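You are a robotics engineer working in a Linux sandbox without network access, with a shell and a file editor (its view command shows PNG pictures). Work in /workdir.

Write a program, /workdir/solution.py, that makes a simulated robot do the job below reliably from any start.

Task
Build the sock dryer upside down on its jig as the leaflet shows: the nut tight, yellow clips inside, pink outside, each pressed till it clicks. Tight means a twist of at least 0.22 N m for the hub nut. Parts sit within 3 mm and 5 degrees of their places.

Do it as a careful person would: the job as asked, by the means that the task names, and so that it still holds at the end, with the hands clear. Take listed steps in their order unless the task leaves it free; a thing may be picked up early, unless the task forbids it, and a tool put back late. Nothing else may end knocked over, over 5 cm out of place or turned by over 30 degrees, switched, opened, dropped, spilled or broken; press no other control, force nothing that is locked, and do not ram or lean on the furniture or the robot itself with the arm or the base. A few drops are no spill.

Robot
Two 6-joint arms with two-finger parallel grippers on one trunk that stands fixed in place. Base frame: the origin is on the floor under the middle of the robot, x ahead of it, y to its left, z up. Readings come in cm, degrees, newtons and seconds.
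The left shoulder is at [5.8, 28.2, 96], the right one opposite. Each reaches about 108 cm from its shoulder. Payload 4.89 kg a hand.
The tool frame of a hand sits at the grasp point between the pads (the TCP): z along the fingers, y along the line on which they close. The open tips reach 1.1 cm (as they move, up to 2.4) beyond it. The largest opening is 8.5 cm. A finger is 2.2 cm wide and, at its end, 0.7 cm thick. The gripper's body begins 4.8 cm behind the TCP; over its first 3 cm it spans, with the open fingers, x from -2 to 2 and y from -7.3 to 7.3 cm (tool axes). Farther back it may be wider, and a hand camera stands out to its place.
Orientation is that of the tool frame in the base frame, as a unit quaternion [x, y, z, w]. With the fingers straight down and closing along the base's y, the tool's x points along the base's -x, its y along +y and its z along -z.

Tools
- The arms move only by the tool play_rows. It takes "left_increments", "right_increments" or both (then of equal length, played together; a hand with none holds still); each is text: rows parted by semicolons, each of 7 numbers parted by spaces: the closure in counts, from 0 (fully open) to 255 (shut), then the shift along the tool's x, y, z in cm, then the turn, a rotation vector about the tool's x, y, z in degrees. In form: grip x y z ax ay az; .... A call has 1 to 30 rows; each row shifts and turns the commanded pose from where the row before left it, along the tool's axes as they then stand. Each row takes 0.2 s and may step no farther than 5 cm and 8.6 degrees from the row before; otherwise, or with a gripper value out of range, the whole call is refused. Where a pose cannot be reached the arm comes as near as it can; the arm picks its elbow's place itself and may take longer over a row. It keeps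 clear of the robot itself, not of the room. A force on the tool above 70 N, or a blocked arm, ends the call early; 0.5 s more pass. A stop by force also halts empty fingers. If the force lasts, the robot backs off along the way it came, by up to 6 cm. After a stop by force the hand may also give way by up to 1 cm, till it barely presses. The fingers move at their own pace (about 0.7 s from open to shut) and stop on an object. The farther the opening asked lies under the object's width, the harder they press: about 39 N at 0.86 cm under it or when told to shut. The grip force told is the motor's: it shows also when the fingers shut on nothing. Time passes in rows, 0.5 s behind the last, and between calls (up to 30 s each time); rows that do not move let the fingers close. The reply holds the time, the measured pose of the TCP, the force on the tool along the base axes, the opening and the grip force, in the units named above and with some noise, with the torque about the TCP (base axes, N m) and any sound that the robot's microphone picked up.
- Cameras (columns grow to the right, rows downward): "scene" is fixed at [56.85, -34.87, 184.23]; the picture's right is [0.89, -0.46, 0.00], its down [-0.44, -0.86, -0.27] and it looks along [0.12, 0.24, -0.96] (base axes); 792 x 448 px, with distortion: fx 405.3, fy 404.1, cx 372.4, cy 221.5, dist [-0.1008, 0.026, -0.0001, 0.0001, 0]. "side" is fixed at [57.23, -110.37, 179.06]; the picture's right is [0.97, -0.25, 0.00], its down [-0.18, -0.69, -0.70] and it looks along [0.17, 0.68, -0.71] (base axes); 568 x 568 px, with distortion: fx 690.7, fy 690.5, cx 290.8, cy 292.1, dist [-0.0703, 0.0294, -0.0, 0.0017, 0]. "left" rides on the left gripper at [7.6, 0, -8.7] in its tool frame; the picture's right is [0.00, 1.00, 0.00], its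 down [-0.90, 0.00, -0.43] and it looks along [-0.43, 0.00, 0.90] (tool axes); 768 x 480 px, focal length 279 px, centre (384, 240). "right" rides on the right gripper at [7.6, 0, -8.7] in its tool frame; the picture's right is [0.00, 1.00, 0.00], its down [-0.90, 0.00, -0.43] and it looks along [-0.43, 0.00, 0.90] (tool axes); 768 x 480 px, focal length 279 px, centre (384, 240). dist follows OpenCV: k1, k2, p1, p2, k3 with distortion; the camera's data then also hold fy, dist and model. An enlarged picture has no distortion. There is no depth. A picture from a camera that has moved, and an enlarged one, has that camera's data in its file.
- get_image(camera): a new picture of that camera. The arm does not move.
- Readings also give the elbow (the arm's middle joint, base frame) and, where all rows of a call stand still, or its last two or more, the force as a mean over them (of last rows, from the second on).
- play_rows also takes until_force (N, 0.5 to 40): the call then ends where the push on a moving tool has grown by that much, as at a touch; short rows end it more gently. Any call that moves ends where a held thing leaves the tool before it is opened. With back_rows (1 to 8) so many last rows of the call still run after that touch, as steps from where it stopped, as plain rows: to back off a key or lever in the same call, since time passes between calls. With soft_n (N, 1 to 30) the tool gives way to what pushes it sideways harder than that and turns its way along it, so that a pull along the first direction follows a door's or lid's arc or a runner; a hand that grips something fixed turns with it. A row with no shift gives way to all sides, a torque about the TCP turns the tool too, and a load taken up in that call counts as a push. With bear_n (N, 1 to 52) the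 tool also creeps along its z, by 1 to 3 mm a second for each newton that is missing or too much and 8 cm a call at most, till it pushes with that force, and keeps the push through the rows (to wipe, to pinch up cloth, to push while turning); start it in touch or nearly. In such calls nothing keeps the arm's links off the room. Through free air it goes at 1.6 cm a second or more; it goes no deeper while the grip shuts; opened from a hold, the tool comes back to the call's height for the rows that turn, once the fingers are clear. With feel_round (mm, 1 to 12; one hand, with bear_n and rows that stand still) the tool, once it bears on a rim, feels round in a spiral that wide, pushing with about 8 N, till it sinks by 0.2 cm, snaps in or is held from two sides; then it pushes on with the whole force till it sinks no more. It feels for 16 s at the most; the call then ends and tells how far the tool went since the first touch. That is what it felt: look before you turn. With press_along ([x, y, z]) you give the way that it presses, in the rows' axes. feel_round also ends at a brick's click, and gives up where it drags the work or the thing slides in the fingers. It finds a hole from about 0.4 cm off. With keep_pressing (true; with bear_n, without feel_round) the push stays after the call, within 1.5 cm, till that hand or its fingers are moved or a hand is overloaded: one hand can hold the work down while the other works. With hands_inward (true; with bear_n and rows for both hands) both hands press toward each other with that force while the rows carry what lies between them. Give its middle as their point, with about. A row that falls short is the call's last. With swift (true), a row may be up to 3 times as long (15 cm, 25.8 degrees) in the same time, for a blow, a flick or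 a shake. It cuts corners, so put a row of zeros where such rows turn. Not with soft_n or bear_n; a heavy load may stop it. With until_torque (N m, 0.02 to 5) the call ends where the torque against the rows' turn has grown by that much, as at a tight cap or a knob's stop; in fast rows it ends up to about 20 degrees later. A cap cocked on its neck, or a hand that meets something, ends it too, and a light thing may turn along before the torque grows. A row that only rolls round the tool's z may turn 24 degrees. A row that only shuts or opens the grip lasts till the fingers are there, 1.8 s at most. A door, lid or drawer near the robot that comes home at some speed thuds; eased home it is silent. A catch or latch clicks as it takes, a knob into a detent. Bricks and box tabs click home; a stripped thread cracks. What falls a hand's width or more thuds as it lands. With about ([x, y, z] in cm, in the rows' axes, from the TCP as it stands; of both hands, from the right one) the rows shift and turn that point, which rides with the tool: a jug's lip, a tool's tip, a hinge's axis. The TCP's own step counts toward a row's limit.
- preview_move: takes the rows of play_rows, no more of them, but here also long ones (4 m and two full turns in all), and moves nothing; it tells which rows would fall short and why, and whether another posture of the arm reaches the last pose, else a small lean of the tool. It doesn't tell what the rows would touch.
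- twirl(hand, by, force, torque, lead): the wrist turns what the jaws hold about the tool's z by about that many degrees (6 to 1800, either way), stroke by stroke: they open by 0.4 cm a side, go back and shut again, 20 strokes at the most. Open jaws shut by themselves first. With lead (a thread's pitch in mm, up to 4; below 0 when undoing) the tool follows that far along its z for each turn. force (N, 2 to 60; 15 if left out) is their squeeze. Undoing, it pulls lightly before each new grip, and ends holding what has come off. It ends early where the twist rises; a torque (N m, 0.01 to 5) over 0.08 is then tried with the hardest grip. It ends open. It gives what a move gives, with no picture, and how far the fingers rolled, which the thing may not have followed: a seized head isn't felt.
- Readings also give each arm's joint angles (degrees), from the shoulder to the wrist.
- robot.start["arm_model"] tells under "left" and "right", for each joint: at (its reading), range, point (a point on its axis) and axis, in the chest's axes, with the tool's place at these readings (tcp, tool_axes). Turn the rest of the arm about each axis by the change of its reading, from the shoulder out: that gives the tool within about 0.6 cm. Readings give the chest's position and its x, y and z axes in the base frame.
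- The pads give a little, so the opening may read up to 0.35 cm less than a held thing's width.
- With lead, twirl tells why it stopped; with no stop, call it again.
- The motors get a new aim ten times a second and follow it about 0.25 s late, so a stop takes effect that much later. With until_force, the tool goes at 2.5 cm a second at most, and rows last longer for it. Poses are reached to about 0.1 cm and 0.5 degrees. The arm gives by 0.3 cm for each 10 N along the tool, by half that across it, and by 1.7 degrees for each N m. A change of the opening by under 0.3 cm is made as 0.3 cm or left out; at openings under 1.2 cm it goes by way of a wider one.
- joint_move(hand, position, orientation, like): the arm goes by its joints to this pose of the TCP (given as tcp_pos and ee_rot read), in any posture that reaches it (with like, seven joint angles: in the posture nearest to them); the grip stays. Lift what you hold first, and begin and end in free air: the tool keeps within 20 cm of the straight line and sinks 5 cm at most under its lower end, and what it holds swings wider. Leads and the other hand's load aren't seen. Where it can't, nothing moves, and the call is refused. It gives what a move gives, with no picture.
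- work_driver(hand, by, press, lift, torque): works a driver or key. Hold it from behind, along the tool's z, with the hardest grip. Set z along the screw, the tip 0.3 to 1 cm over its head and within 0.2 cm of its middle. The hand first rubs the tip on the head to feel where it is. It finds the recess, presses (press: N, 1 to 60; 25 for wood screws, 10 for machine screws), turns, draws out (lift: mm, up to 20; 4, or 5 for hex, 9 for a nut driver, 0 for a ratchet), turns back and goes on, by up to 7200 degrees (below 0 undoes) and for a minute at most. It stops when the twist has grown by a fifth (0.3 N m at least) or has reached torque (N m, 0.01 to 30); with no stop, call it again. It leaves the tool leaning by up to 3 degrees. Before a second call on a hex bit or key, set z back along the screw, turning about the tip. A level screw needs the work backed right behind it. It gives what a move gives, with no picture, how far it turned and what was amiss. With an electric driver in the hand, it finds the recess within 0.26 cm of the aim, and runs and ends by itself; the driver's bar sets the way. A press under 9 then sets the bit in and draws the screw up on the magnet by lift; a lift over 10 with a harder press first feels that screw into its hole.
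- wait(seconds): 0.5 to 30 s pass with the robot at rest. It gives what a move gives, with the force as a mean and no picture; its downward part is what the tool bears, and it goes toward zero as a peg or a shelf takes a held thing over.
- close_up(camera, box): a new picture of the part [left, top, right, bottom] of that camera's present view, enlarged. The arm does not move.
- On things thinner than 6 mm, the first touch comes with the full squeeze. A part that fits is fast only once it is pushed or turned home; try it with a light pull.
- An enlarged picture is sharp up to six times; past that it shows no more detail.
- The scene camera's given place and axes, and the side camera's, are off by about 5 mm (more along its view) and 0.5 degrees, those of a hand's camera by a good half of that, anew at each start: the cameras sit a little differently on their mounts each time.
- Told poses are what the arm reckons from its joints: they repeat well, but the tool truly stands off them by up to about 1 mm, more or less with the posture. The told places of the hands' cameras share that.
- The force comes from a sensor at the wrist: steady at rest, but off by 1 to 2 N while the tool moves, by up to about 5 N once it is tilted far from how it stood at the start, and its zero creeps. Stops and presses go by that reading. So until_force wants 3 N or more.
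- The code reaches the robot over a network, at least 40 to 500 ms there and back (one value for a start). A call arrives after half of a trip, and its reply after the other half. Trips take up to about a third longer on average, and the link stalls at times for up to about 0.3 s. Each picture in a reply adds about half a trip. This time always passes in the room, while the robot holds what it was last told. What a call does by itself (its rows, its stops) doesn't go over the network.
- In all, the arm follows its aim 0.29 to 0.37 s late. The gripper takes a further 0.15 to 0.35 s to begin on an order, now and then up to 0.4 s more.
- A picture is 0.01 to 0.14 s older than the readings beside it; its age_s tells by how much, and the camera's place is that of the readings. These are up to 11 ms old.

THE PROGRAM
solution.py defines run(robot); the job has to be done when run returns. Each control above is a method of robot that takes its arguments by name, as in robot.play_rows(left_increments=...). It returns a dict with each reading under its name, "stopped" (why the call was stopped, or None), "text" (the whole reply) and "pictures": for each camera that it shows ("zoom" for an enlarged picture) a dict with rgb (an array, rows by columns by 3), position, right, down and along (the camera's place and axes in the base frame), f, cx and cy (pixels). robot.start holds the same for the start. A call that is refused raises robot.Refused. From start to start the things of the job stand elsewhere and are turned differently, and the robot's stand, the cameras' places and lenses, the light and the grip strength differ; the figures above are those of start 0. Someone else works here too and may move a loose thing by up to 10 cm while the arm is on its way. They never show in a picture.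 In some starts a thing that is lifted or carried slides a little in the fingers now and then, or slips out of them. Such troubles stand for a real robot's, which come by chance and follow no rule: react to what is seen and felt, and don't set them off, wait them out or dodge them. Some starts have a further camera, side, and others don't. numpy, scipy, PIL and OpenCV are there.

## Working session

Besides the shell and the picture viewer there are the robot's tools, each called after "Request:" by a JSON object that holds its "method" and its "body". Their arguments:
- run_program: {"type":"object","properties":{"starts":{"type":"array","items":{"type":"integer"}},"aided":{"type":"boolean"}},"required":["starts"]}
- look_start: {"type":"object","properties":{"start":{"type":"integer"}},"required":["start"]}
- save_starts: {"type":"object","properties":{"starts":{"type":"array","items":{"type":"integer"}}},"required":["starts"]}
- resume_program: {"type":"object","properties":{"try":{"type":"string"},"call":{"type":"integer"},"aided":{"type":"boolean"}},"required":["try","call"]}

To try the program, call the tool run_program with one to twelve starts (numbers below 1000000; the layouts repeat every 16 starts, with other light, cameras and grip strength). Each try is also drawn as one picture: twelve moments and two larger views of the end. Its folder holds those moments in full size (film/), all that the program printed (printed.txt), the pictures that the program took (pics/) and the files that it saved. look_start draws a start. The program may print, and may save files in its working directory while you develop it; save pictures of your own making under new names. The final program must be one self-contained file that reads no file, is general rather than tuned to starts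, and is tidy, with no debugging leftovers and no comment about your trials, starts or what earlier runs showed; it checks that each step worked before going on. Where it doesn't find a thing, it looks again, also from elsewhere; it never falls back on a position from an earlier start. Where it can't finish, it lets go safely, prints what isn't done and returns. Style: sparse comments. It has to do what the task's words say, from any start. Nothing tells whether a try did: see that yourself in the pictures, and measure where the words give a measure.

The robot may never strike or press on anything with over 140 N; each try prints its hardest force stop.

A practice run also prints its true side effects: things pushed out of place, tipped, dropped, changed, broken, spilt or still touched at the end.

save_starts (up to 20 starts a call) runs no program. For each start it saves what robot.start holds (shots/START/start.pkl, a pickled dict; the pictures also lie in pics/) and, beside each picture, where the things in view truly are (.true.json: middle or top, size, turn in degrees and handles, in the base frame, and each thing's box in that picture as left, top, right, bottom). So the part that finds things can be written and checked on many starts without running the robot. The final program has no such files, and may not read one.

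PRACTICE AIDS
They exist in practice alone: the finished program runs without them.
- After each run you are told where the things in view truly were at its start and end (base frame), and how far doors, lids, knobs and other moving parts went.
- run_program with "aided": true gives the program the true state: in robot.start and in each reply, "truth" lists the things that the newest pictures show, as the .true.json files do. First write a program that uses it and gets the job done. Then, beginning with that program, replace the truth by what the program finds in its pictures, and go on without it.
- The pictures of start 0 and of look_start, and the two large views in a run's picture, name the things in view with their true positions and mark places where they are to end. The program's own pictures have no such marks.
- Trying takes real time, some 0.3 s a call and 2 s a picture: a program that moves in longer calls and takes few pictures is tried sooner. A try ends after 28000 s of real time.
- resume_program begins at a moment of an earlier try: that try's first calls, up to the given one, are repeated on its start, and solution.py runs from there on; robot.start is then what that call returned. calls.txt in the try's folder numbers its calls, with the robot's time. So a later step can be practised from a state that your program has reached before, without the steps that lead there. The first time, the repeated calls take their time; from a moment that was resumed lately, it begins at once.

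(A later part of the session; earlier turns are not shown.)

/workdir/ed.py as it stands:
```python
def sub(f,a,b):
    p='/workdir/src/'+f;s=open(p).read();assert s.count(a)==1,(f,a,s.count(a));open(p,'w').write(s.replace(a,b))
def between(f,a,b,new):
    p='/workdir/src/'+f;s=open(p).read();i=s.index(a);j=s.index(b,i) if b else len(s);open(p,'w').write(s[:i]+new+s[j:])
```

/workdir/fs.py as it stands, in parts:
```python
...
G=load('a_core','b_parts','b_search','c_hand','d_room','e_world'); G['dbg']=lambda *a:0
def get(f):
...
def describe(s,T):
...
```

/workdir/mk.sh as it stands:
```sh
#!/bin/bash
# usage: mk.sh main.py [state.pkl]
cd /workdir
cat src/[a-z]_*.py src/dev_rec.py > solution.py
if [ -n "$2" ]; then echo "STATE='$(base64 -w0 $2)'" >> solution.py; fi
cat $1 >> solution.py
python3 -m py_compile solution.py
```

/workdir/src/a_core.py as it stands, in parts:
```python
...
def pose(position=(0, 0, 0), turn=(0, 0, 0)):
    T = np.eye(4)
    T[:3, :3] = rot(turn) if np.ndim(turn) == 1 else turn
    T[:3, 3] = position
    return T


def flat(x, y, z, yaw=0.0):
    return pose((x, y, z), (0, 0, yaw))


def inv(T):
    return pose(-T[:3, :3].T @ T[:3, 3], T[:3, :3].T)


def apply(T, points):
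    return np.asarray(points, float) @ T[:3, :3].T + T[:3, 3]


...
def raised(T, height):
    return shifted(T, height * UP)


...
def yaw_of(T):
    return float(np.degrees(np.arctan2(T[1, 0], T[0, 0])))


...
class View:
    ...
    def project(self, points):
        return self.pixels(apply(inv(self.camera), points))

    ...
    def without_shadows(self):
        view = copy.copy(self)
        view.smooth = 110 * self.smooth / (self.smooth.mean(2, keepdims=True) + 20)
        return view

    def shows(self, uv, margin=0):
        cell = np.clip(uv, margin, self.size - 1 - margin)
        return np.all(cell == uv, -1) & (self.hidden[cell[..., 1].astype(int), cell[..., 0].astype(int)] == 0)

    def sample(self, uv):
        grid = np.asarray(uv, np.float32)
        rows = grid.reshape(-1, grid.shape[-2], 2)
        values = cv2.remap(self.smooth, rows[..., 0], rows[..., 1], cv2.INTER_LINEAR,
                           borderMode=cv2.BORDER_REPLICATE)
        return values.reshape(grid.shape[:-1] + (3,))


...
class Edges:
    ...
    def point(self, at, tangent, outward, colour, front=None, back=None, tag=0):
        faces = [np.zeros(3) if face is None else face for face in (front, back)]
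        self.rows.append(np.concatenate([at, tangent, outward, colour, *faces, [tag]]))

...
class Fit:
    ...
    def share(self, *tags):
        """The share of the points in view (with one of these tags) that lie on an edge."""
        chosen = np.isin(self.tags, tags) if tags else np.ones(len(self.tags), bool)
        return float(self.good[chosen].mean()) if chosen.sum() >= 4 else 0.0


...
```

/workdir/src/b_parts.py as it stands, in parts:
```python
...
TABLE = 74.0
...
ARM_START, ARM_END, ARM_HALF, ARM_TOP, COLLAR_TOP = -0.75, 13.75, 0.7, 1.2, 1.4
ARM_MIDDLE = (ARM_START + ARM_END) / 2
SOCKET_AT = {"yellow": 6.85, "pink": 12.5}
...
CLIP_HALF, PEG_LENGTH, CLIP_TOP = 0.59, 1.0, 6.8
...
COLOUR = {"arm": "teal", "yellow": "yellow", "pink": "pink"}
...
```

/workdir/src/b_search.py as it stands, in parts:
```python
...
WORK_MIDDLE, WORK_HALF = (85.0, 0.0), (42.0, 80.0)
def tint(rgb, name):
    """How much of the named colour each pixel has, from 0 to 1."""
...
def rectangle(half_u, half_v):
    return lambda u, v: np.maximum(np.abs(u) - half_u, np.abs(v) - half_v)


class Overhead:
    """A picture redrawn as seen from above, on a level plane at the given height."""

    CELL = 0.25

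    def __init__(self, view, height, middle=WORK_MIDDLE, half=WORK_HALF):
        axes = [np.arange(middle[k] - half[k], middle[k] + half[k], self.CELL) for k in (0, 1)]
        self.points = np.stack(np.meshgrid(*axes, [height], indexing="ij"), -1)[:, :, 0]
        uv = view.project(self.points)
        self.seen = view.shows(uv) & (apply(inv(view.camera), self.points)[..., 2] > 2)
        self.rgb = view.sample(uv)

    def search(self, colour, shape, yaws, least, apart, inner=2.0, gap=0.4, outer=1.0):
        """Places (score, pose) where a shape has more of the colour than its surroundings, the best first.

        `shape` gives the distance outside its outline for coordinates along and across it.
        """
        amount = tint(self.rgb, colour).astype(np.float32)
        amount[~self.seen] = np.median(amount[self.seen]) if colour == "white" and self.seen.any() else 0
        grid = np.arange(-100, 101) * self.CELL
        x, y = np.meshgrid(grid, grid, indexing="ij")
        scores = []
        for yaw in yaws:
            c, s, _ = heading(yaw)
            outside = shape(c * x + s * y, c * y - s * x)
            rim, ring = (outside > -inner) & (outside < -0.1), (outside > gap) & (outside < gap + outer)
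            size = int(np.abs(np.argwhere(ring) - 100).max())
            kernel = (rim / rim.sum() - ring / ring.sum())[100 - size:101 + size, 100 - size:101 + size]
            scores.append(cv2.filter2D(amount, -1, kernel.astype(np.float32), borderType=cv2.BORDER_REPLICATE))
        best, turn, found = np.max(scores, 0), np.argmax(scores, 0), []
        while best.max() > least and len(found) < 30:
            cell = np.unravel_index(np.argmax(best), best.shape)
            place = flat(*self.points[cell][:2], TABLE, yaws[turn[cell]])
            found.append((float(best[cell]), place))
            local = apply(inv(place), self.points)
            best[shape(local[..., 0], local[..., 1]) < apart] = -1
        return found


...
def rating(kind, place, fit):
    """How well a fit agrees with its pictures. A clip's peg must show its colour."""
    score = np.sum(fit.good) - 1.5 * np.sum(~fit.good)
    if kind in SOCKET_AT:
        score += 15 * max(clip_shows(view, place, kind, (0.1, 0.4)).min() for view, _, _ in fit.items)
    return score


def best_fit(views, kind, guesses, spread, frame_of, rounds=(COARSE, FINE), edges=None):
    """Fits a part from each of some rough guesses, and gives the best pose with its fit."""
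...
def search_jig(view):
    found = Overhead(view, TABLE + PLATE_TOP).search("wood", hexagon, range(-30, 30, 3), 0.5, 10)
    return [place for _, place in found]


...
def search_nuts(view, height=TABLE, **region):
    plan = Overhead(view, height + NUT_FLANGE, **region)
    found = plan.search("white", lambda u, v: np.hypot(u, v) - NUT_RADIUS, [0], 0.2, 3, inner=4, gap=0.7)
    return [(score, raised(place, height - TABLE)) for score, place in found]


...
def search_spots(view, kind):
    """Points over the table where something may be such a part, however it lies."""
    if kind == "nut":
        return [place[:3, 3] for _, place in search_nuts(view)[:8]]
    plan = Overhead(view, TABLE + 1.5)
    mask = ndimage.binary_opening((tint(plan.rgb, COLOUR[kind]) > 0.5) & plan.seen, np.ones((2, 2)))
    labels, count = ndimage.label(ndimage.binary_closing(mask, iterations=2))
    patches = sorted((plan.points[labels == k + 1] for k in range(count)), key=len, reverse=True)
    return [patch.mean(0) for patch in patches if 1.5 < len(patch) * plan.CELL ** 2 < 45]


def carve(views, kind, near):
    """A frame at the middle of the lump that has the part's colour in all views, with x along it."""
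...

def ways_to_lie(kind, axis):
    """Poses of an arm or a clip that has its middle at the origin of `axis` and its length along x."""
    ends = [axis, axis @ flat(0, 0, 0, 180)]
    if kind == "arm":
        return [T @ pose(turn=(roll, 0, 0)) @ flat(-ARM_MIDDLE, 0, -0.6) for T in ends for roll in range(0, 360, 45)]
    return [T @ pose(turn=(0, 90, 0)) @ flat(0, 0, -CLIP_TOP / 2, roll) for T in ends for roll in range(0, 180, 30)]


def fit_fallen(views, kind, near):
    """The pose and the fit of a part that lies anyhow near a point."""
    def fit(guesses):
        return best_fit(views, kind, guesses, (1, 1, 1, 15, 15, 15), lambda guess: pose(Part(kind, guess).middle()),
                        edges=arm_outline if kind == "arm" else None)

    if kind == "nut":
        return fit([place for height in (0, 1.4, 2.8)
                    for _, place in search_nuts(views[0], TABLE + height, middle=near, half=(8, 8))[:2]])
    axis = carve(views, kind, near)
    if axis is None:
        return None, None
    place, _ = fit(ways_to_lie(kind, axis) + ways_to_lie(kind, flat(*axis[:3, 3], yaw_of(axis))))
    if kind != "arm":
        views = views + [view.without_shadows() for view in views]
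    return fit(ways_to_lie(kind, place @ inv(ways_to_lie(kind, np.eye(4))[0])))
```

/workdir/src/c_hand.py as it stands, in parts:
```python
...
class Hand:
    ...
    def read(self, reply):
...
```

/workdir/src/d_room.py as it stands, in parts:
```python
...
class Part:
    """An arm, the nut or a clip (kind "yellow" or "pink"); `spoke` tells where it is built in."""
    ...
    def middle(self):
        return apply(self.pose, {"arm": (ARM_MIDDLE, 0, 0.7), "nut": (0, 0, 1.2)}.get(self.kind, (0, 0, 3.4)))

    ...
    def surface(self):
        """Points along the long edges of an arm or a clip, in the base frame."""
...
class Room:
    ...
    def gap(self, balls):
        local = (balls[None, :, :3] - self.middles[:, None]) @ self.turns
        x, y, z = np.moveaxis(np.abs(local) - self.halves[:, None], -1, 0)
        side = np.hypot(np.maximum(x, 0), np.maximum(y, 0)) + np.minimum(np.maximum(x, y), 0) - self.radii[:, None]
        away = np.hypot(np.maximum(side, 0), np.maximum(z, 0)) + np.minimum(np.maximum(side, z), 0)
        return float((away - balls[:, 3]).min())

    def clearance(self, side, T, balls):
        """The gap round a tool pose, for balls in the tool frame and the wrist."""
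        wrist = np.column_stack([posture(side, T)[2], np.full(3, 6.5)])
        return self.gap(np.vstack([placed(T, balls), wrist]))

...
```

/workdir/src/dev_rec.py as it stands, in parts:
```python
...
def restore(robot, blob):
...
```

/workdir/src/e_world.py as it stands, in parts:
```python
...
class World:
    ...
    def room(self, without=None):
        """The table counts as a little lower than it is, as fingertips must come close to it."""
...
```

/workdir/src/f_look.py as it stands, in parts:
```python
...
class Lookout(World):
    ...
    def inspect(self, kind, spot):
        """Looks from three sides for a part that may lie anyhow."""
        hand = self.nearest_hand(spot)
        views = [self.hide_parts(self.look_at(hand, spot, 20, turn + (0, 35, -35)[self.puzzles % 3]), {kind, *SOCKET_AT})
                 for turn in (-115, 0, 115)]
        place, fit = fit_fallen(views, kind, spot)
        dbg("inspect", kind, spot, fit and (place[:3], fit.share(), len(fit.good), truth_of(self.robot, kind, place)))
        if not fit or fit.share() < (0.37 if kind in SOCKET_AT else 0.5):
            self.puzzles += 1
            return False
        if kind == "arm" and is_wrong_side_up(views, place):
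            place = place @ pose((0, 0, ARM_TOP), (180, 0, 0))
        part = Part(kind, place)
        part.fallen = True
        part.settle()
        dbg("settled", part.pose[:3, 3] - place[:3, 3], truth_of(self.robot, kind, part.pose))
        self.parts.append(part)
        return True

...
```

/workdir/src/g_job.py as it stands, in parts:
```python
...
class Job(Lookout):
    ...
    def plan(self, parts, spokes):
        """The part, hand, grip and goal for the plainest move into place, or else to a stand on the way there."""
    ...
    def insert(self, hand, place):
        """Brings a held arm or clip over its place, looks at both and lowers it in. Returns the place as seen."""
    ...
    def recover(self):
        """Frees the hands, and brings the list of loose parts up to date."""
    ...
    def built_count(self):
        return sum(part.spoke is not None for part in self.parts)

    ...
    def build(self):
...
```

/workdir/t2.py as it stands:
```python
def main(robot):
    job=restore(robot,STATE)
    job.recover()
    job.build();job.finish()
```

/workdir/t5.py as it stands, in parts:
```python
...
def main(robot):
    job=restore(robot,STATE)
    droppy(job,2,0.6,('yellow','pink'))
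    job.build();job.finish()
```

View /tmp/m.png

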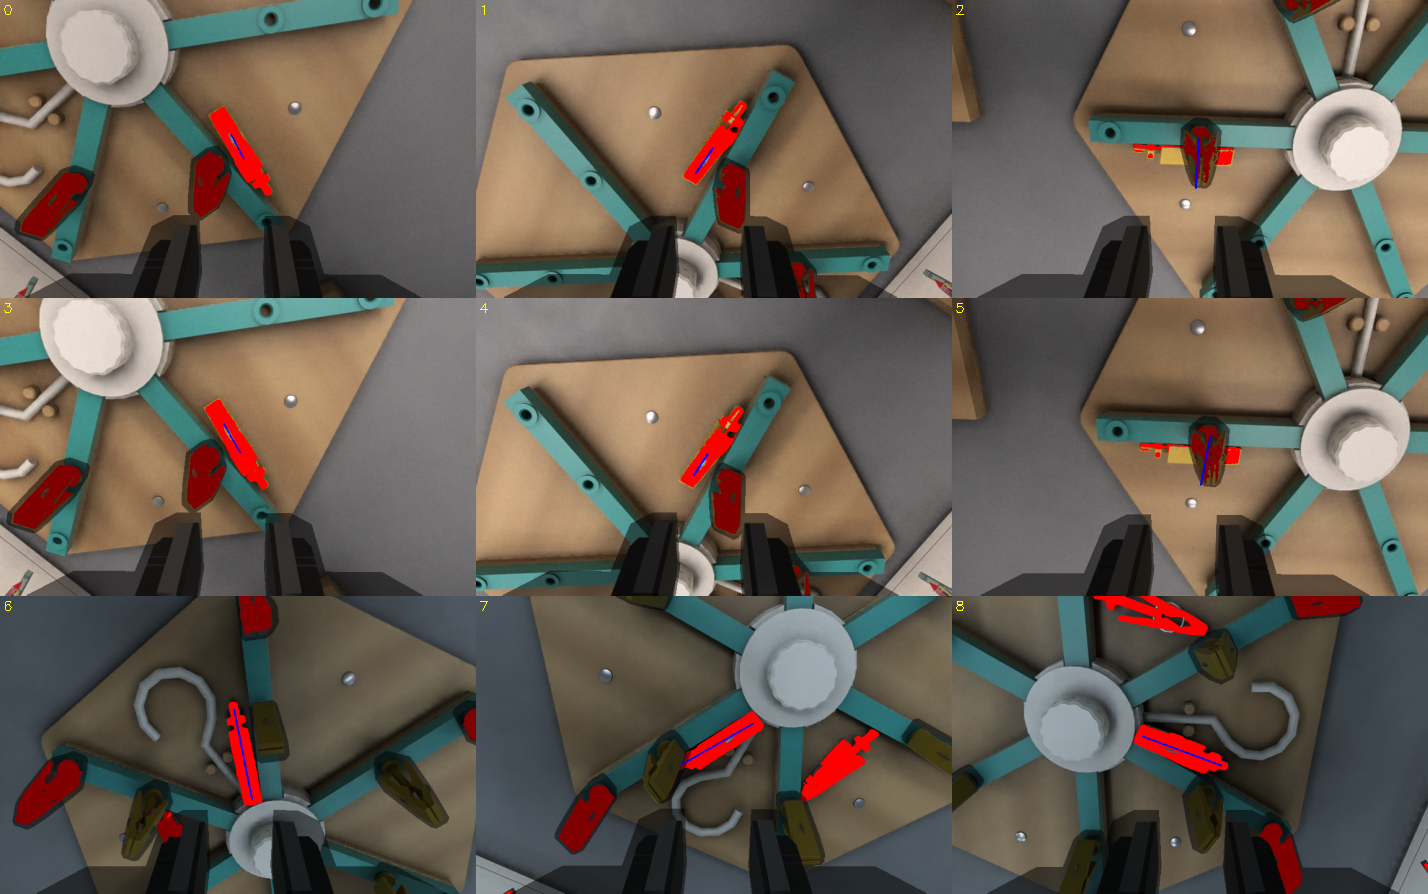

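```bash
cd /workdir; python3 - <<'E'
from ed import *
between('b_search.py','def fit_fallen(views, kind, near):','XXXX','') if False else None
s=open('src/b_search.py').read()
i=s.index('def fit_fallen(')
s=s[:i]+'''def fit_fallen(views, kind, near, room):
    """The pose and the fit of a part that lies anyhow near a point. One of the views may mislead."""
    def fit(views, guesses):
        return best_fit(views, kind, guesses, (1, 1, 1, 15, 15, 15), lambda guess: pose(Part(kind, guess).middle()),
                        edges=arm_outline if kind == "arm" else None)

    if kind == "nut":
        return fit(views, [place for height in (0, 1.4, 2.8)
                           for _, place in search_nuts(views[0], TABLE + height, middle=near, half=(8, 8))[:2]])
    more = [] if kind == "arm" else [view.without_shadows() for view in views]
    found = []
    for left_out in [None] + views:
        axis = carve([view for view in views if view is not left_out], kind, near)
        if axis is not None and not any(entry[1].share() > 0.58 for entry in found):
            place, _ = fit(views, ways_to_lie(kind, axis) + ways_to_lie(kind, flat(*axis[:3, 3], yaw_of(axis))))
            entry = fit(views + more, ways_to_lie(kind, place @ inv(ways_to_lie(kind, np.eye(4))[0])))
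            if room.admits(Part(kind, entry[0])):
                found.append(entry)
    return max(found, key=lambda entry: rating(kind, *entry), default=(None, None))
'''
open('src/b_search.py','w').write(s)
sub('d_room.py','''    def clearance(self, side, T, balls):''','''    def admits(self, part):
        """Whether an arm or a clip can be where it seems to be. A peg may be in a hole."""
        points = part.surface()
        body = points[4 * 4:] if part.kind in SOCKET_AT else points
        return points[:, 2].min() > TABLE - 0.4 and self.gap(np.column_stack([body, np.zeros(len(body))])) > -0.6

    def clearance(self, side, T, balls):''')
sub('f_look.py','place, fit = fit_fallen(views, kind, spot)','place, fit = fit_fallen(views, kind, spot, self.room())')
E
cat > /tmp/h.py <<'E'
import sys; sys.path.insert(0,'/workdir')
from fs import *
for f in sys.argv[1:]:
    s=get(f); t=time.time(); T,fit=G['fit_fallen'](s['views'],s['kind'],s['near'],s['world'].room())
    same=T is not None and s['place'] is not None and np.linalg.norm(G['Part'](s['kind'],T).middle()-G['Part'](s['kind'],s['place']).middle())<0.15
    print(f[5:-4],s['kind'][0],'%.2f>%.2f'%(s['share'] or 0,fit.share() if fit else 0),'%.0fs'%(time.time()-t),'same' if same else describe(s,T),flush=True)
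E
rm sets/029_start7_{5[5-9],6,7,8}*; ls sets/* | OMP_NUM_THREADS=1 timeout 570 xargs -n6 -P2 python3 /tmp/h.py | sort
```

```text
026_start0_358 y 0.78>0.78 4s same
026_start5_449 p 0.85>0.83 4s same
026_start6_063 a 0.90>0.84 5s mid [ 66.1 -29.6  74.8] lean   0.5 low 0.06 gap 0.90 T 0.11 0
026_start6_213 a 0.95>0.91 5s same
026_start6_272 a 0.79>0.78 4s same
027_start6_461 p 0.61>0.64 4s same
027_start6_482 p 0.87>0.84 3s same
028_start7_022 y 0.66>0.71 4s same
028_start7_073 y 0.61>0.62 4s same
028_start7_143 y 0.55>0.58 14s same
028_start7_162 y 0.73>0.74 4s same
028_start7_202 y 0.57>0.56 14s same
028_start7_247 y 0.67>0.67 4s same
028_start7_291 y 0.75>0.62 3s same
028_start7_335 y 0.56>0.55 13s same
028_start7_367 y 0.61>0.64 4s same
028_start7_430 y 0.67>0.68 4s same
029_start7_024 y 0.58>0.57 14s same
029_start7_046 y 0.73>0.68 4s same
029_start7_066 y 0.70>0.63 4s same
029_start7_085 y 0.61>0.58 14s same
029_start7_167 y 0.58>0.59 7s same
029_start7_218 y 0.60>0.59 4s same
029_start7_265 p 0.38>0.48 13s same
029_start7_316 p 0.82>0.82 4s same
029_start7_395 p 0.77>0.70 4s same
029_start7_441 p 0.45>0.57 14s mid [82.4  7.4 75.6] lean  89.7 low 1.00 gap 0.07 T 0.21 -1
029_start7_448 p 0.41>0.46 13s mid [84.9 -1.  76.4] lean  75.6 low 1.01 gap -0.03 T 8.79 -15
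029_start7_506 p 0.38>0.60 4s mid [82.4  7.4 75.6] lean  89.9 low 0.98 gap 0.04 T 0.19 -1
029_start7_513 p 0.41>0.46 13s same
029_start7_548 p 0.46>0.59 4s mid [82.4  7.4 75.5] lean  89.9 low 0.95 gap 0.05 T 0.15 -1
030_start47_541 p 0.76>0.76 3s same
030_start47_596 p 0.77>0.77 4s same
030_start47_651 p 0.57>0.57 13s same
034_start49_391 p 0.78>0.78 4s same
034_start49_437 p 0.60>0.60 4s same
034_start49_458 p 0.67>0.67 4s same
034_start52_481 p 0.65>0.65 4s same
034_start54_287 y 0.63>0.63 4s same
034_start54_468 p 0.65>0.65 4s same
034_start54_489 p 0.60>0.60 4s same
035_start51_162 a 0.84>0.84 5s same
035_start55_149 a 0.85>0.85 5s same
035_start55_394 y 0.66>0.66 4s same
035_start55_440 y 0.71>0.71 4s same
035_start55_673 p 0.64>0.64 4s same
035_start56_064 a 0.84>0.84 5s same
035_start56_105 a 0.70>0.70 5s same
035_start58_183 n 0.00>0.00 0s none
035_start58_189 n 0.74>0.74 0s same
035_start58_394 y 0.60>0.60 4s same
035_start58_416 y 0.63>0.63 4s same
035_start58_439 y 0.81>0.81 4s same
035_start58_476 y 0.41>0.00 12s none
035_start58_501 y 0.51>0.59 10s mid [81.7  1.1 75.8] lean  96.6 low 0.95 gap 0.06
035_start58_520 y 0.51>0.61 9s mid [81.8  1.1 75.7] lean  97.6 low 0.87 gap 0.02
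035_start58_541 y 0.40>0.62 10s mid [81.8  1.1 75.7] lean  97.3 low 0.89 gap 0.01
035_start58_564 y 0.38>0.59 6s mid [81.8  1.1 75.7] lean  97.3 low 0.92 gap 0.02
035_start58_584 y 0.38>0.36 12s mid [81.9  1.1 75.9] lean  80.4 low 0.48 gap -0.32
035_start58_605 y 0.37>0.31 12s mid [82.8 -0.5 77.6] lean 142.6 low 0.54 gap -0.57
```

```bash
cd /workdir; python3 - <<'E'
from ed import *
between('b_search.py','class Overhead:','    def search(self, colour','''class Overhead:
    """Pictures redrawn as seen from above, on a level plane at the given height."""

    CELL = 0.25

    def __init__(self, views, height, middle=WORK_MIDDLE, half=WORK_HALF):
        axes = [np.arange(middle[k] - half[k], middle[k] + half[k], self.CELL) for k in (0, 1)]
        self.points = np.stack(np.meshgrid(*axes, [height], indexing="ij"), -1)[:, :, 0]
        self.seen = np.array([view.shows(view.project(self.points)) & (apply(inv(view.camera), self.points)[..., 2] > 2)
                              for view in views])
        self.rgb = np.array([view.sample(view.project(self.points)) for view in views])

    def amount(self, colour):
        seen = self.seen.sum(0)
        amount = np.sum(tint(self.rgb, colour) * self.seen, 0) / np.maximum(seen, min(2, len(self.seen)))
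        if colour == "white" and seen.any():
            amount[seen == 0] = np.median(amount[seen > 0])
        return amount.astype(np.float32)

''')
sub('b_search.py','''        amount = tint(self.rgb, colour).astype(np.float32)
        amount[~self.seen] = np.median(amount[self.seen]) if colour == "white" and self.seen.any() else 0
        grid = np.arange(-100, 101) * self.CELL
''','''        amount, grid = self.amount(colour), np.arange(-100, 101) * self.CELL
''')
s=open('src/b_search.py').read()
s=s.replace('Overhead(view, ','Overhead([view], ')
s=s.replace('(tint(plan.rgb, COLOUR[kind]) > 0.5) & plan.seen,','plan.amount(COLOUR[kind]) > 0.5,')
s=s.replace('''def ways_to_lie(kind, axis):''','''def level_bar(views, kind, near):
    """A frame like that of `carve`, for a part that lies level: where the views agree best on a bar of its colour."""
    shape = rectangle(ARM_END - ARM_MIDDLE if kind == "arm" else CLIP_TOP / 2, ARM_HALF)
    found = [(score, raised(place, height)) for height in np.arange(0.8, 4.5, 0.5) for score, place
             in Overhead(views, TABLE + height, near, (9, 9)).search(COLOUR[kind], shape, range(0, 180, 6), 0.2, 20)]
    return max(found, key=lambda entry: entry[0], default=(0, None))[1]


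def ways_to_lie(kind, axis):''')
s=s.replace('''    found = []
    for left_out in [None] + views:
        axis = carve([view for view in views if view is not left_out], kind, near)
        if axis is not None and not any(entry[1].share() > 0.58 for entry in found):''','''    axes = [carve(views, kind, near), level_bar(views, kind, near)]
    axes += [carve([view for view in views if view is not left_out], kind, near) for left_out in views]
    found = []
    for axis in axes:
        if axis is not None and not any(entry[1].share() > 0.55 for entry in found):''')
open('src/b_search.py','w').write(s)
E
grep -n "Overhead" src/*.py | cut -c1-140; ls sets/035_start58* sets/029_start7_{265,44*,5*} sets/028_start7_{143,202,335}* 2>/dev/null| OMP_NUM_THREADS=1 timeout 570 xargs -n4 -P2 python3 /tmp/h.py | sort
```

```text
src/b_search.py:29:class Overhead:
src/b_search.py:130:    found = Overhead([view], TABLE + PLATE_TOP).search("wood", hexagon, range(-30, 30, 3), 0.5, 10)
src/b_search.py:135:    found = Overhead([view], TABLE + BLOCK_TOP).search("wood", rectangle(*BLOCK_HALF), range(0, 180, 6), 0.55, 4, inner=
src/b_search.py:143:    found = Overhead([view], TABLE).search("white", foot, range(-45, 46, 3), 0.15, 4, inner=3)
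src/b_search.py:148:    plan = Overhead([view], height + 0.9, **region)
src/b_search.py:154:    plan = Overhead([view], height + NUT_FLANGE, **region)
src/b_search.py:186:    plan = Overhead([view], TABLE + 1.5)
src/b_search.py:219:             in Overhead(views, TABLE + height, near, (9, 9)).search(COLOUR[kind], shape, range(0, 180, 6), 0.2, 20)]
028_start7_143 y 0.55>0.57 4s same
028_start7_202 y 0.57>0.55 4s same
028_start7_335 y 0.56>0.55 4s same
029_start7_441 p 0.45>0.57 4s mid [82.4  7.4 75.6] lean  89.7 low 1.00 gap 0.07 T 0.21 -1
029_start7_448 p 0.41>0.46 17s mid [84.9 -1.  76.4] lean  75.6 low 1.01 gap -0.03 T 8.79 -15
029_start7_506 p 0.38>0.60 4s mid [82.4  7.4 75.6] lean  89.9 low 0.98 gap 0.04 T 0.19 -1
029_start7_513 p 0.41>0.46 17s same
029_start7_548 p 0.46>0.59 4s mid [82.4  7.4 75.5] lean  89.9 low 0.95 gap 0.05 T 0.15 -1
035_start58_183 n 0.00>0.00 0s none
035_start58_189 n 0.74>0.74 0s same
035_start58_394 y 0.60>0.60 4s same
035_start58_416 y 0.63>0.63 4s same
035_start58_439 y 0.81>0.81 4s same
035_start58_476 y 0.41>0.64 7s mid [81.7  1.1 75.7] lean  97.6 low 0.89 gap 0.05
035_start58_501 y 0.51>0.59 7s mid [81.7  1.1 75.8] lean  96.6 low 0.95 gap 0.06
035_start58_520 y 0.51>0.61 7s mid [81.8  1.1 75.7] lean  97.6 low 0.87 gap 0.02
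035_start58_541 y 0.40>0.62 7s mid [81.8  1.1 75.7] lean  97.3 low 0.89 gap 0.01
035_start58_564 y 0.38>0.58 7s mid [81.8  1.1 75.7] lean  97.2 low 0.91 gap 0.02
035_start58_584 y 0.38>0.49 15s mid [81.8  1.1 75.7] lean  98.4 low 0.88 gap 0.01
035_start58_605 y 0.37>0.58 7s mid [81.8  1.1 75.7] lean  97.4 low 0.88 gap 0.02
```

```bash
cd /workdir; cat > t7.py <<'E'
def main(robot):
    job=restore(robot,STATE)
    job.recover()
    n=job.built_count()
    left=job.steps_left
    job.steps_left=lambda: left() if job.built_count()==n else []
    global checkpoint
    cp=checkpoint
    def checkpoint(j):
        f=j.steps_left; del j.steps_left; cp(j); j.steps_left=f
    job.build()
E
python3 - <<'E'
s=open('/workdir/t7.py').read()
s=s.replace('''    job.recover()
''','').replace('''    job.build()''','''    job.recover()
    job.build()''')
open('/workdir/t7.py','w').write(s)
E
./mk.sh t7.py runs/035_start58/state_468.pkl
```

```text
(no output)
```

Request:
{"method": "resume_program", "body": {"try": "035_start58", "call": 468}}

```text
start 58: the program ran to its end; ended at 1427 s after 133 calls; force stops 1, the hardest at 70 N; side effects: none; picture: runs/036_start58/film.png
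truly, at the start (base frame, cm): dryer arm middle [66.9, 12.9, 74.7], turned 83.0 degrees; dryer arm middle [71.9, -39.5, 74.7], turned 96.0 degrees; dryer arm middle [71.0, 20.7, 74.7], turned 88.0 degrees; dryer arm middle [70.6, -24.8, 74.7], turned -18.0 degrees; dryer arm middle [99.6, 11.3, 74.7], turned 3.0 degrees; dryer arm middle [102.6, -53.9, 74.7], turned 0.0 degrees; hub nut middle [78.3, 22.0, 75.2], turned -88.0 degrees; yellow sock clip middle [85.0, 28.0, 78.0], turned -90.0 degrees; yellow sock clip middle [85.0, 22.5, 78.0], turned -90.0 degrees; yellow sock clip middle [85.0, 17.0, 78.0], turned -90.0 degrees; yellow sock clip middle [90.6, 28.0, 78.0], turned -90.0 degrees; yellow sock clip middle [90.6, 22.5, 78.0], turned -90.0 degrees; yellow sock clip middle [90.6, 17.0, 78.0], turned -90.0 degrees; pink sock clip middle [85.0, -35.0, 78.0], turned -90.0 degrees; pink sock clip middle [85.0, -40.5, 78.0], turned -90.0 degrees; pink sock clip middle [85.0, -46.0, 78.0], turned -90.0 degrees
truly, at the end (base frame, cm): dryer arm middle [75.7, -4.5, 76.3], turned 149.0 degrees; dryer arm middle [83.2, -17.7, 76.3], turned -90.0 degrees; dryer arm middle [90.9, -4.6, 76.3], turned 30.0 degrees; dryer arm middle [75.7, -13.3, 76.3], turned -150.0 degrees; dryer arm middle [90.8, -13.4, 76.3], turned -30.0 degrees; dryer arm middle [84.1, -0.2, 76.3], turned 83.0 degrees; hub nut middle [83.3, -8.9, 78.0], turned 16.0 degrees; yellow sock clip middle [75.5, -4.3, 79.4], turned 149.0 degrees; yellow sock clip middle [84.1, 0.2, 79.4], turned -97.0 degrees; yellow sock clip middle [91.2, -4.5, 79.4], turned -150.0 degrees; yellow sock clip middle [90.6, 28.0, 78.0], turned -90.0 degrees; yellow sock clip middle [83.2, -18.0, 79.4], turned 90.0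 degrees; yellow sock clip middle [91.1, -13.5, 79.4], turned -30.0 degrees; pink sock clip middle [85.0, -35.0, 78.0], turned -90.0 degrees; pink sock clip middle [85.0, -40.5, 78.0], turned -90.0 degrees; pink sock clip middle [85.0, -46.0, 78.0], turned -90.0 degrees
Trouble: the yellow clip lay awkwardly and must be laid down anew.
Trouble: the yellow clip lay awkwardly and must be laid down anew.
Trouble: the yellow clip lay awkwardly and must be laid down anew.
Trouble: the yellow clip lay awkwardly and must be laid down anew.
```

```bash
cd /workdir; grep -v "wait r\|get_image\|close_up" runs/036_start58/log.txt | cut -c1-300 | sed -n '1,140p'
```

```text
checkpoint 3
   #4 play_ l t 1097.2 [39.82, 37.9, 104.06] F [0.7, -0.1, -0.9] M [0.02, 0.11, 0.01] w 2.39 0.1  
   #6 play_ l t 1103.9 [80.51, -0.98, 88.86] F [-0.6, -0.2, -0.8] M [0.03, -0.07, 0.01] w 2.39 0.1  
spots yellow [77.581  0.675 74.   ] [array([81.825,  0.81 , 75.5  ])]
   #8 play_ l t 1108.9 [81.81, -0.26, 90.56] F [0.1, -0.3, -1.3] M [0.03, 0.03, 0.0] w 2.39 0.2  
   #10 play_ l t 1113.3 [81.01, 1.36, 90.49] F [-1.0, -1.1, -1.3] M [0.15, -0.13, 0.02] w 2.39 0.1  
   #12 play_ l t 1117.6 [82.65, 1.43, 90.52] F [-1.2, 0.1, -1.7] M [-0.03, -0.15, 0.02] w 2.39 0.0  
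inspect yellow [81.825  0.81  75.5  ] (array([[ 0.121, -0.986, -0.114, 82.058],
       [-0.109,  0.101, -0.989,  4.451],
       [ 0.987,  0.132, -0.095, 76.049]]), 0.5474934036939314, 758, '')
settled [0. 0. 0.] 
plan yellow inf left False
lift_out left 7.566 [[-0.397  0.085 -0.914  2.079]
 [ 0.899 -0.162 -0.406  0.669]
 [-0.182 -0.983 -0.013  3.364]]
   #14 play_ l t 1140.8 [81.3, 1.02, 81.93] F [-0.7, 0.9, -0.8] M [-0.12, -0.1, -0.04] w 7.56 0.1  
   #15 play_ l t 1142.1 [81.25, 0.98, 79.82] F [-1.2, 1.0, -0.8] M [-0.13, -0.16, -0.04] w 7.56 0.1  
   #16 play_ l t 1143.7 [81.3, 0.89, 77.86] F [-1.2, 0.9, -0.5] M [-0.12, -0.14, -0.04] w 7.56 0.0 {'until_force': 5} 
   #17 play_ l t 1146.4 [81.49, 1.35, 79.24] F [-2.5, 13.5, 22.1] M [0.48, -0.12, -0.01] w 0.0 32.0  
   #18 play_ l t 1147.8 [81.34, 0.98, 81.84] F [-0.8, 0.2, -0.9] M [-0.02, -0.11, -0.03] w 0.0 33.9  ['stopped in row 3 (left hand): the held thing left the tool; the commanded pose is now the measured one']
TROUBLE the yellow clip lay awkwardly and must be laid down anew
   #20 play_ l t 1151.0 [81.34, 0.98, 81.84] F [-1.6, 0.5, -1.0] M [-0.06, -0.22, -0.05] w 2.39 0.1  
   #21 play_ l t 1152.5 [81.33, 1.0, 85.78] F [-1.3, 0.0, 0.0] M [0.01, -0.13, -0.02] w 2.39 0.1  
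checkpoint 22
   #23 play_ l t 1155.9 [84.52, -0.98, 89.03] F [0.0, 0.1, -1.4] M [-0.01, 0.03, 0.02] w 2.39 0.1  
spots yellow [81.482  0.672 74.   ] [array([81.802, -0.148, 75.5  ])]
   #25 play_ l t 1161.3 [39.89, 37.97, 103.97] F [-0.4, -0.8, -1.3] M [0.11, -0.04, 0.0] w 2.39 0.2  
   #26 play_ r t 1168.1 [82.56, -0.74, 90.5] F [-0.3, -0.2, -0.1] M [0.03, -0.06, 0.03] w 2.36 0.0  
   #28 play_ r t 1172.5 [80.86, -0.7, 90.54] F [0.3, 0.6, -1.3] M [-0.09, 0.02, 0.03] w 2.36 0.1  
   #30 play_ r t 1176.8 [81.68, 0.84, 90.5] F [-0.4, 0.3, 0.0] M [-0.04, -0.07, 0.01] w 2.36 0.2  
inspect yellow [81.802 -0.148 75.5  ] (array([[ 0.062, -0.996, -0.058, 82.115],
       [-0.151,  0.048, -0.987,  3.932],
       [ 0.987,  0.07 , -0.147, 76.144]]), 0.5986111111111111, 720, '')
settled [0. 0. 0.] 
   #32 play_ r t 1185.8 [39.84, -37.98, 104.04] F [-0.1, 0.5, -0.7] M [-0.08, -0.01, 0.03] w 2.36 0.1  
plan yellow inf left False
lift_out left 7.375 [[-0.289 -0.31  -0.906  2.105]
 [ 0.926  0.15  -0.346  0.542]
 [ 0.243 -0.939  0.243  2.963]]
   #34 play_ l t 1194.1 [81.58, 0.67, 81.83] F [-0.8, 0.6, -0.2] M [-0.09, -0.06, 0.0] w 7.37 0.2  
   #35 play_ l t 1195.4 [81.48, 0.76, 79.89] F [-1.4, -0.2, 0.0] M [0.04, -0.14, 0.04] w 7.37 0.0  
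   #36 play_ l t 1197.2 [81.62, 0.72, 77.81] F [-1.1, 0.3, -0.4] M [-0.05, -0.13, 0.02] w 7.37 0.0 {'until_force': 5} 
   #37 play_ l t 1199.4 [81.53, 0.48, 79.26] F [-3.1, 2.3, 4.4] M [-0.07, -0.22, 0.0] w 0.0 32.0  ['stops so far: 1, the hardest at 70 N', 'stopped in row 1 (left hand): the force on the tool passed its limit at 70 N (the readings are from after the stop); the commanded pose is now the measured one'
   #38 play_ l t 1200.7 [81.38, 0.55, 82.67] F [-1.9, 0.7, -0.1] M [-0.1, -0.2, 0.0] w 0.0 30.2  ['stops so far: 1, the hardest at 70 N', 'stopped in row 3 (left hand): the held thing left the tool; the commanded pose is now the measured one']
TROUBLE the yellow clip lay awkwardly and must be laid down anew
   #40 play_ l t 1203.8 [81.39, 0.56, 82.67] F [-1.9, 0.8, -0.2] M [-0.11, -0.22, 0.0] w 2.39 0.0  ['stops so far: 1, the hardest at 70 N']
   #41 play_ l t 1205.3 [81.37, 0.59, 86.66] F [-1.2, 0.4, -0.8] M [-0.07, -0.15, 0.0] w 2.39 0.1  ['stops so far: 1, the hardest at 70 N']
checkpoint 42
   #43 play_ l t 1209.1 [84.74, -1.01, 88.94] F [-0.1, -0.1, -0.8] M [0.01, 0.0, 0.03] w 2.39 0.0  ['stops so far: 1, the hardest at 70 N']
spots yellow [81.777  0.645 74.   ] [array([81.449, -2.375, 75.5  ])]
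   #45 play_ l t 1214.6 [40.18, 38.15, 103.99] F [-0.2, -0.4, -1.3] M [0.06, -0.01, 0.02] w 2.39 0.0  ['stops so far: 1, the hardest at 70 N']
   #46 play_ r t 1221.4 [82.24, -2.96, 90.41] F [0.0, 0.8, -0.6] M [-0.11, -0.01, 0.02] w 2.36 0.0  ['stops so far: 1, the hardest at 70 N']
   #48 play_ r t 1225.7 [80.44, -2.96, 90.52] F [0.0, 0.6, -0.9] M [-0.09, -0.03, 0.02] w 2.36 0.0  ['stops so far: 1, the hardest at 70 N']
   #50 play_ r t 1230.1 [81.35, -1.41, 90.57] F [0.4, 0.9, -1.0] M [-0.13, 0.03, 0.02] w 2.36 0.0  ['stops so far: 1, the hardest at 70 N']
inspect yellow [81.449 -2.375 75.5  ] (array([[-0.027,  0.983, -0.179, 82.262],
       [ 0.128, -0.175, -0.976,  2.002],
       [-0.991, -0.049, -0.121, 76.253]]), 0.6575931232091691, 698, '')
settled [-0.06   0.004 -0.233] 
   #52 play_ r t 1239.2 [39.92, -38.11, 103.85] F [0.1, 0.8, -0.7] M [-0.11, -0.01, 0.01] w 2.36 0.1  ['stops so far: 1, the hardest at 70 N']
plan yellow inf left False
lift_out left 5.133 [[ 0.085 -0.396  0.914 -2.581]
 [ 0.743  0.636  0.207 -0.403]
 [-0.664  0.662  0.349  2.619]]
   #54 play_ l t 1249.2 [81.48, -0.69, 82.35] F [-0.9, -0.5, 0.0] M [0.08, -0.09, 0.04] w 5.09 0.0  ['stops so far: 1, the hardest at 70 N']
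   #55 play_ l t 1250.3 [81.46, -0.67, 82.31] F [-1.5, 0.2, 0.1] M [-0.02, -0.17, 0.05] w 5.09 0.2  ['stops so far: 1, the hardest at 70 N']
   #56 play_ l t 1251.7 [81.28, -0.83, 80.24] F [-0.1, -0.1, 0.1] M [0.03, 0.03, 0.01] w 5.09 0.0  ['stops so far: 1, the hardest at 70 N']
   #57 play_ l t 1253.5 [81.26, -0.8, 78.25] F [-0.8, -0.5, -0.2] M [0.07, -0.08, 0.04] w 5.09 0.0 {'until_force': 5} ['stops so far: 1, the hardest at 70 N']
   #58 play_ l t 1255.3 [81.42, -0.98, 79.41] F [-2.1, -3.5, 17.4] M [-0.22, -0.36, 0.01] w 0.0 31.5  ['stops so far: 1, the hardest at 70 N']
   #59 play_ l t 1256.8 [81.39, -0.84, 83.3] F [-1.3, 0.3, -0.6] M [-0.05, -0.14, 0.02] w 0.0 34.1  ['stops so far: 1, the hardest at 70 N', 'stopped in row 4 (left hand): the held thing left the tool; the commanded pose is now the measured one']
TROUBLE the yellow clip lay awkwardly and must be laid down anew
   #61 play_ l t 1259.9 [81.4, -0.84, 83.28] F [-0.7, 0.6, -0.2] M [-0.08, -0.07, 0.0] w 2.39 0.0  ['stops so far: 1, the hardest at 70 N']
checkpoint 62
   #63 play_ l t 1268.1 [39.95, 37.98, 104.07] F [-0.2, 0.1, -1.6] M [-0.02, -0.01, 0.01] w 2.39 0.1  ['stops so far: 1, the hardest at 70 N']
   #64 play_ l t 1269.2 [39.99, 37.95, 104.07] F [0.2, 0.0, -1.4] M [-0.01, 0.04, 0.01] w 2.39 0.1  ['stops so far: 1, the hardest at 70 N']
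   #65 play_ r t 1274.2 [84.46, 0.47, 88.96] F [-0.1, 0.7, -0.9] M [-0.11, -0.05, 0.01] w 2.36 0.0  ['stops so far: 1, the hardest at 70 N']
spots yellow [81.534 -1.136 74.   ] [array([80.662, -1.8  , 75.5  ])]
   #67 play_ r t 1279.0 [81.48, -2.39, 90.5] F [-0.1, 1.0, -0.1] M [-0.14, -0.03, 0.01] w 2.36 0.1  ['stops so far: 1, the hardest at 70 N']
   #69 play_ r t 1283.3 [79.59, -2.33, 90.49] F [0.3, 1.0, -0.4] M [-0.15, 0.01, 0.02] w 2.36 0.0  ['stops so far: 1, the hardest at 70 N']
   #71 play_ r t 1287.7 [80.56, -0.81, 90.5] F [0.1, 0.0, -0.6] M [-0.01, 0.0, 0.0] w 2.36 0.0  ['stops so far: 1, the hardest at 70 N']
inspect yellow [80.662 -1.8   75.5  ] (array([[ 0.013,  0.871, -0.49 , 82.477],
       [ 0.106, -0.489, -0.866,  1.53 ],
       [-0.994, -0.041, -0.099, 76.027]]), 0.6863270777479893, 746, '')
settled [-0.06  -0.004 -0.007] 
   #73 play_ r t 1296.9 [40.01, -38.13, 104.16] F [0.2, 0.7, -0.8] M [-0.11, 0.02, 0.01] w 2.36 0.1  ['stops so far: 1, the hardest at 70 N']
plan yellow inf left False
lift_out right 1.88 [[ 0.127 -0.     0.992 -1.974]
 [-0.     1.     0.     0.   ]
 [-0.992 -0.     0.127  4.547]]
   #75 play_ r t 1304.9 [80.06, -2.57, 81.49] F [0.2, 0.8, -0.4] M [-0.13, 0.01, 0.03] w 1.86 0.1  ['stops so far: 1, the hardest at 70 N']
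   #76 play_ r t 1306.2 [80.07, -2.55, 79.39] F [0.0, 0.6, -0.5] M [-0.08, -0.01, 0.01] w 1.86 0.0  ['stops so far: 1, the hardest at 70 N']
   #77 play_ r t 1307.8 [80.07, -2.66, 77.41] F [0.2, 1.2, -0.5] M [-0.16, 0.01, 0.01] w 1.86 0.1 {'until_force': 5} ['stops so far: 1, the hardest at 70 N']
   #78 play_ r t 1309.5 [80.07, -2.66, 77.41] F [0.1, 1.1, -0.3] M [-0.17, 0.0, 0.02] w 1.22 41.0  ['stops so far: 1, the hardest at 70 N']
   #79 play_ r t 1311.6 [80.21, -2.72, 85.92] F [0.1, 0.8, -1.1] M [-0.13, 0.0, 0.0] w 1.22 42.0  ['stops so far: 1, the hardest at 70 N']
TROUBLE the yellow clip lay awkwardly and must be laid down anew
   #82 play_ r t 1316.8 [72.74, 7.11, 80.63] F [-0.5, 0.4, -0.2] M [-0.06, -0.08, 0.01] w 1.22 42.1  ['stops so far: 1, the hardest at 70 N']
   #83 play_ r t 1319.2 [72.71, 7.11, 77.85] F [0.3, 0.5, 0.1] M [-0.07, -0.01, 0.02] w 1.22 41.6 {'until_force': 4} ['stops so far: 1, the hardest at 70 N', "stopped in row 2 (right hand): the force on the tool changed by as much as was asked; the commanded pose now lies on the row's line, as far a
   #84 play_ r t 1320.9 [72.71, 7.11, 77.85] F [-0.2, 0.6, -0.1] M [-0.1, -0.04, 0.02] w 2.43 0.1  ['stops so far: 1, the hardest at 70 N']
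   #85 play_ r t 1322.4 [72.67, 7.11, 81.84] F [-0.1, -0.2, -0.3] M [0.03, -0.02, 0.0] w 2.43 0.1  ['stops so far: 1, the hardest at 70 N']
checkpoint 85
   #86 play_ r t 1327.7 [39.9, -37.89, 103.99] F [0.0, 1.1, -0.6] M [-0.15, -0.01, 0.01] w 2.43 0.1  ['stops so far: 1, the hardest at 70 N']
   #87 play_ l t 1332.2 [75.75, 6.99, 88.97] F [-0.3, 1.1, -0.7] M [-0.15, -0.04, 0.01] w 2.39 0.0  ['stops so far: 1, the hardest at 70 N']
spots yellow [72.713  8.547 74.   ] [array([72.643,  8.655, 75.5  ])]
   #89 play_ l t 1337.1 [72.62, 7.7, 90.46] F [-0.3, 0.4, -2.0] M [-0.06, -0.03, 0.0] w 2.39 0.2  ['stops so far: 1, the hardest at 70 N']
   #91 play_ l t 1341.5 [71.76, 9.14, 90.48] F [-0.9, -0.7, -0.7] M [0.1, -0.12, 0.0] w 2.39 0.0  ['stops so far: 1, the hardest at 70 N']
   #93 play_ l t 1345.8 [73.43, 9.32, 90.45] F [-0.4, 0.6, -1.4] M [-0.1, -0.05, 0.0] w 2.39 0.1  ['stops so far: 1, the hardest at 70 N']
inspect yellow [72.643  8.655 75.5  ] (array([[-0.061,  0.998, -0.009, 72.723],
       [ 0.13 , -0.001, -0.991, 11.674],
       [-0.99 , -0.061, -0.13 , 75.324]]), 0.6756440281030445, 854, '')
settled [0. 0. 0.] 
   #95 play_ l t 1356.5 [39.95, 38.03, 104.04] F [-0.1, 0.0, -1.2] M [0.01, -0.01, 0.0] w 2.39 0.0  ['stops so far: 1, the hardest at 70 N']
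plan yellow 11.883 left (array([-2.209, -0.   ,  5.777]), array([ 0.569, -0.   ,  0.822]), array([ 0.822,  0.   , -0.569]), array([85.003, 17.061, 74.6  ]), None)
   #97 play_ l t 1363.7 [72.76, 5.75, 81.36] F [0.6, 1.1, -1.9] M [0.04, 0.06, 0.08] w 2.81 0.1  ['stops so far: 1, the hardest at 70 N']
measure yellow [-0.046  0.032 -0.005 -0.003 -0.003  0.045] 0.672 122 
   #99 play_ l t 1365.2 [72.79, 5.67, 80.96] F [-0.1, 1.0, -2.0] M [0.06, -0.02, 0.02] w 2.81 0.1  ['stops so far: 1, the hardest at 70 N']
   #100 play_ l t 1367.8 [72.8, 5.66, 76.79] F [0.3, 1.2, -2.1] M [0.05, 0.02, 0.06] w 2.81 0.1 {'until_force': 5} ['stops so far: 1, the hardest at 70 N']
   #101 play_ l t 1369.7 [72.79, 5.65, 76.82] F [0.3, 1.5, -1.5] M [0.0, 0.02, 0.07] w 1.22 42.0  ['stops so far: 1, the hardest at 70 N']
   #102 play_ l t 1371.0 [72.77, 5.65, 78.31] F [0.0, 1.8, -2.2] M [0.01, -0.01, 0.02] w 1.22 41.6  ['stops so far: 1, the hardest at 70 N']
   #103 play_ l t 1377.9 [83.08, 15.09, 82.36] F [-2.1, 1.7, -1.0] M [-0.09, -0.24, -0.32] w 1.22 41.8  ['stops so far: 1, the hardest at 70 N']
   #104 play_ l t 1379.2 [83.43, 15.51, 82.35] F [-1.6, 1.9, -0.2] M [-0.16, -0.13, -0.28] w 1.22 42.0  ['stops so far: 1, the hardest at 70 N']
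held yellow [ 0.012 -0.004 -0.009  0.11  -1.427  0.126] 0.914 35 
base [-0.073  0.043  0.035  0.002 -0.025  0.088] [0.81, 0.0, 1.0] 323
   #107 play_ l t 1381.4 [83.34, 15.31, 81.86] F [-2.6, 1.4, -1.2] M [-0.03, -0.28, -0.35] w 1.22 41.6  ['stops so far: 1, the hardest at 70 N']
   #108 play_ l t 1382.7 [83.34, 15.39, 81.68] F [-2.7, 2.0, -0.8] M [-0.11, -0.26, -0.39] w 1.22 42.1  ['stops so far: 1, the hardest at 70 N']
off [0.007 0.033 1.272]
   #109 play_ l t 1385.1 [83.36, 15.4, 80.39] F [-3.0, 2.5, 3.5] M [-0.07, -0.27, -0.36] w 1.22 42.2 {'until_force': 6} ['stops so far: 1, the hardest at 70 N']
off [-0.012  0.041 -0.029]
   #110 play_ l t 1387.2 [83.36, 15.39, 80.39] F [-2.5, 2.5, -0.5] M [-0.17, -0.22, -0.42] w 2.77 0.1  ['stops so far: 1, the hardest at 70 N']
   #111 play_ l t 1389.1 [83.35, 15.39, 84.95] F [-1.4, 1.9, -0.3] M [-0.14, -0.13, -0.3] w 2.77 0.1  ['stops so far: 1, the hardest at 70 N']
measure yellow [-0.007  0.034 -0.008  0.187  0.077  0.599] 1.0 110 
checkpoint 112
plan yellow 1.56 left (array([0. , 0. , 5.8]), array([-0.985,  0.   , -0.174]), array([ 0.174,  0.   , -0.985]), array([75.403, -4.303, 76.   ]), 150)
   #113 play_ l t 1396.3 [84.99, 17.09, 85.14] F [-0.7, 1.1, -0.6] M [-0.15, -0.08, -0.01] w 2.77 0.1  ['stops so far: 1, the hardest at 70 N']
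measure yellow [-0.051  0.012 -0.008  0.206 -0.392  0.708] 0.983 120 
   #115 play_ l t 1397.9 [85.02, 17.0, 84.77] F [-0.2, 0.9, -1.5] M [-0.1, -0.04, 0.01] w 2.77 0.1  ['stops so far: 1, the hardest at 70 N']
   #116 play_ l t 1400.5 [84.88, 17.02, 80.4] F [-0.1, 0.8, -0.8] M [-0.11, -0.01, 0.01] w 2.77 0.0 {'until_force': 5} ['stops so far: 1, the hardest at 70 N']
measure yellow [-0.027 -0.016  0.01   0.069  0.025  0.821] 0.973 110 
   #118 play_ l t 1402.6 [84.88, 17.03, 80.41] F [-0.2, 1.2, -0.9] M [-0.15, -0.05, 0.0] w 1.22 41.5  ['stops so far: 1, the hardest at 70 N']
   #119 play_ l t 1404.0 [84.87, 17.03, 81.93] F [0.4, -0.2, -1.6] M [0.07, 0.04, 0.02] w 1.22 41.6  ['stops so far: 1, the hardest at 70 N']
   #120 play_ l t 1407.5 [75.48, -4.34, 83.79] F [-0.2, 0.5, -1.2] M [-0.07, -0.03, 0.0] w 1.22 42.0  ['stops so far: 1, the hardest at 70 N']
held yellow [ 0.064 -0.012 -0.002 -0.082  0.121 -0.046] 0.98 49 
```

```bash
cd /workdir; python3 - <<'E'
import glob,re
for f in sorted(glob.glob('runs/*/log.txt')):
    L=open(f).read().split('\n')
    for i,l in enumerate(L):
        if l.startswith('lift_out'):
            kind=[x for x in L[:i] if x.startswith('plan')][-1].split()[1:3]
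            ws=[]
            for m in L[i+1:i+16]:
                if m.startswith('TROUBLE'): break
                r=re.search(r' w ([\d.]+) ',m)
                if r: ws.append(r.group(1))
            print(f[5:-8],kind,l.split()[2],ws[-2:], L[i+2].strip()[:30])
E
sed -n '1,25p' src/c_hand.py | grep -n "reach" ; ls runs/036_start58/film
```

```text
028_start7 ['yellow', 'inf'] 2.75 ['1.19', '1.19'] [-0.992 -0.     0.123  3.157]]
029_start7 ['yellow', 'inf'] 2.978 ['1.66', '1.66'] [-0.915 -0.125 -0.384  4.42 ]]
029_start7 ['yellow', '10.196'] 2.612 ['1.91', '1.91'] [-1.     0.    -0.     3.4  ]]
034_start49 ['pink', 'inf'] 2.51 ['1.8', '1.76'] [-0.967  0.     0.256  3.562]]
035_start58 ['yellow', 'inf'] 2.8 ['2.05', '2.05'] [-0.974  0.     0.228  0.828]]
035_start58 ['yellow', '11.624'] 2.689 ['0.0', '0.0'] [-0.56   0.05  -0.827  5.688]]
035_start58 ['yellow', '8.917'] 2.687 ['0.0', '0.0'] [ 0.373 -0.06  -0.926  5.72 ]]
036_start58 ['yellow', 'inf'] 7.566 ['0.0', '0.0'] [-0.182 -0.983 -0.013  3.364]]
036_start58 ['yellow', 'inf'] 7.375 ['0.0', '0.0'] [ 0.243 -0.939  0.243  2.963]]
036_start58 ['yellow', 'inf'] 5.133 ['0.0', '0.0'] [-0.664  0.662  0.349  2.619]]
036_start58 ['yellow', 'inf'] 1.88 ['1.22', '1.22'] [-0.992 -0.     0.127  4.547]]
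17:def finger_reach(opening):
23:    inner, tip = opening / 2, finger_reach(opening)
00_0s.png
01_43s.png
02_93s.png
03_140s.png
04_207s.png
05_295s.png
06_540s.png
07_761s.png
08_938s.png
09_1089s.png
10_1240s.png
11_1427s.png
```

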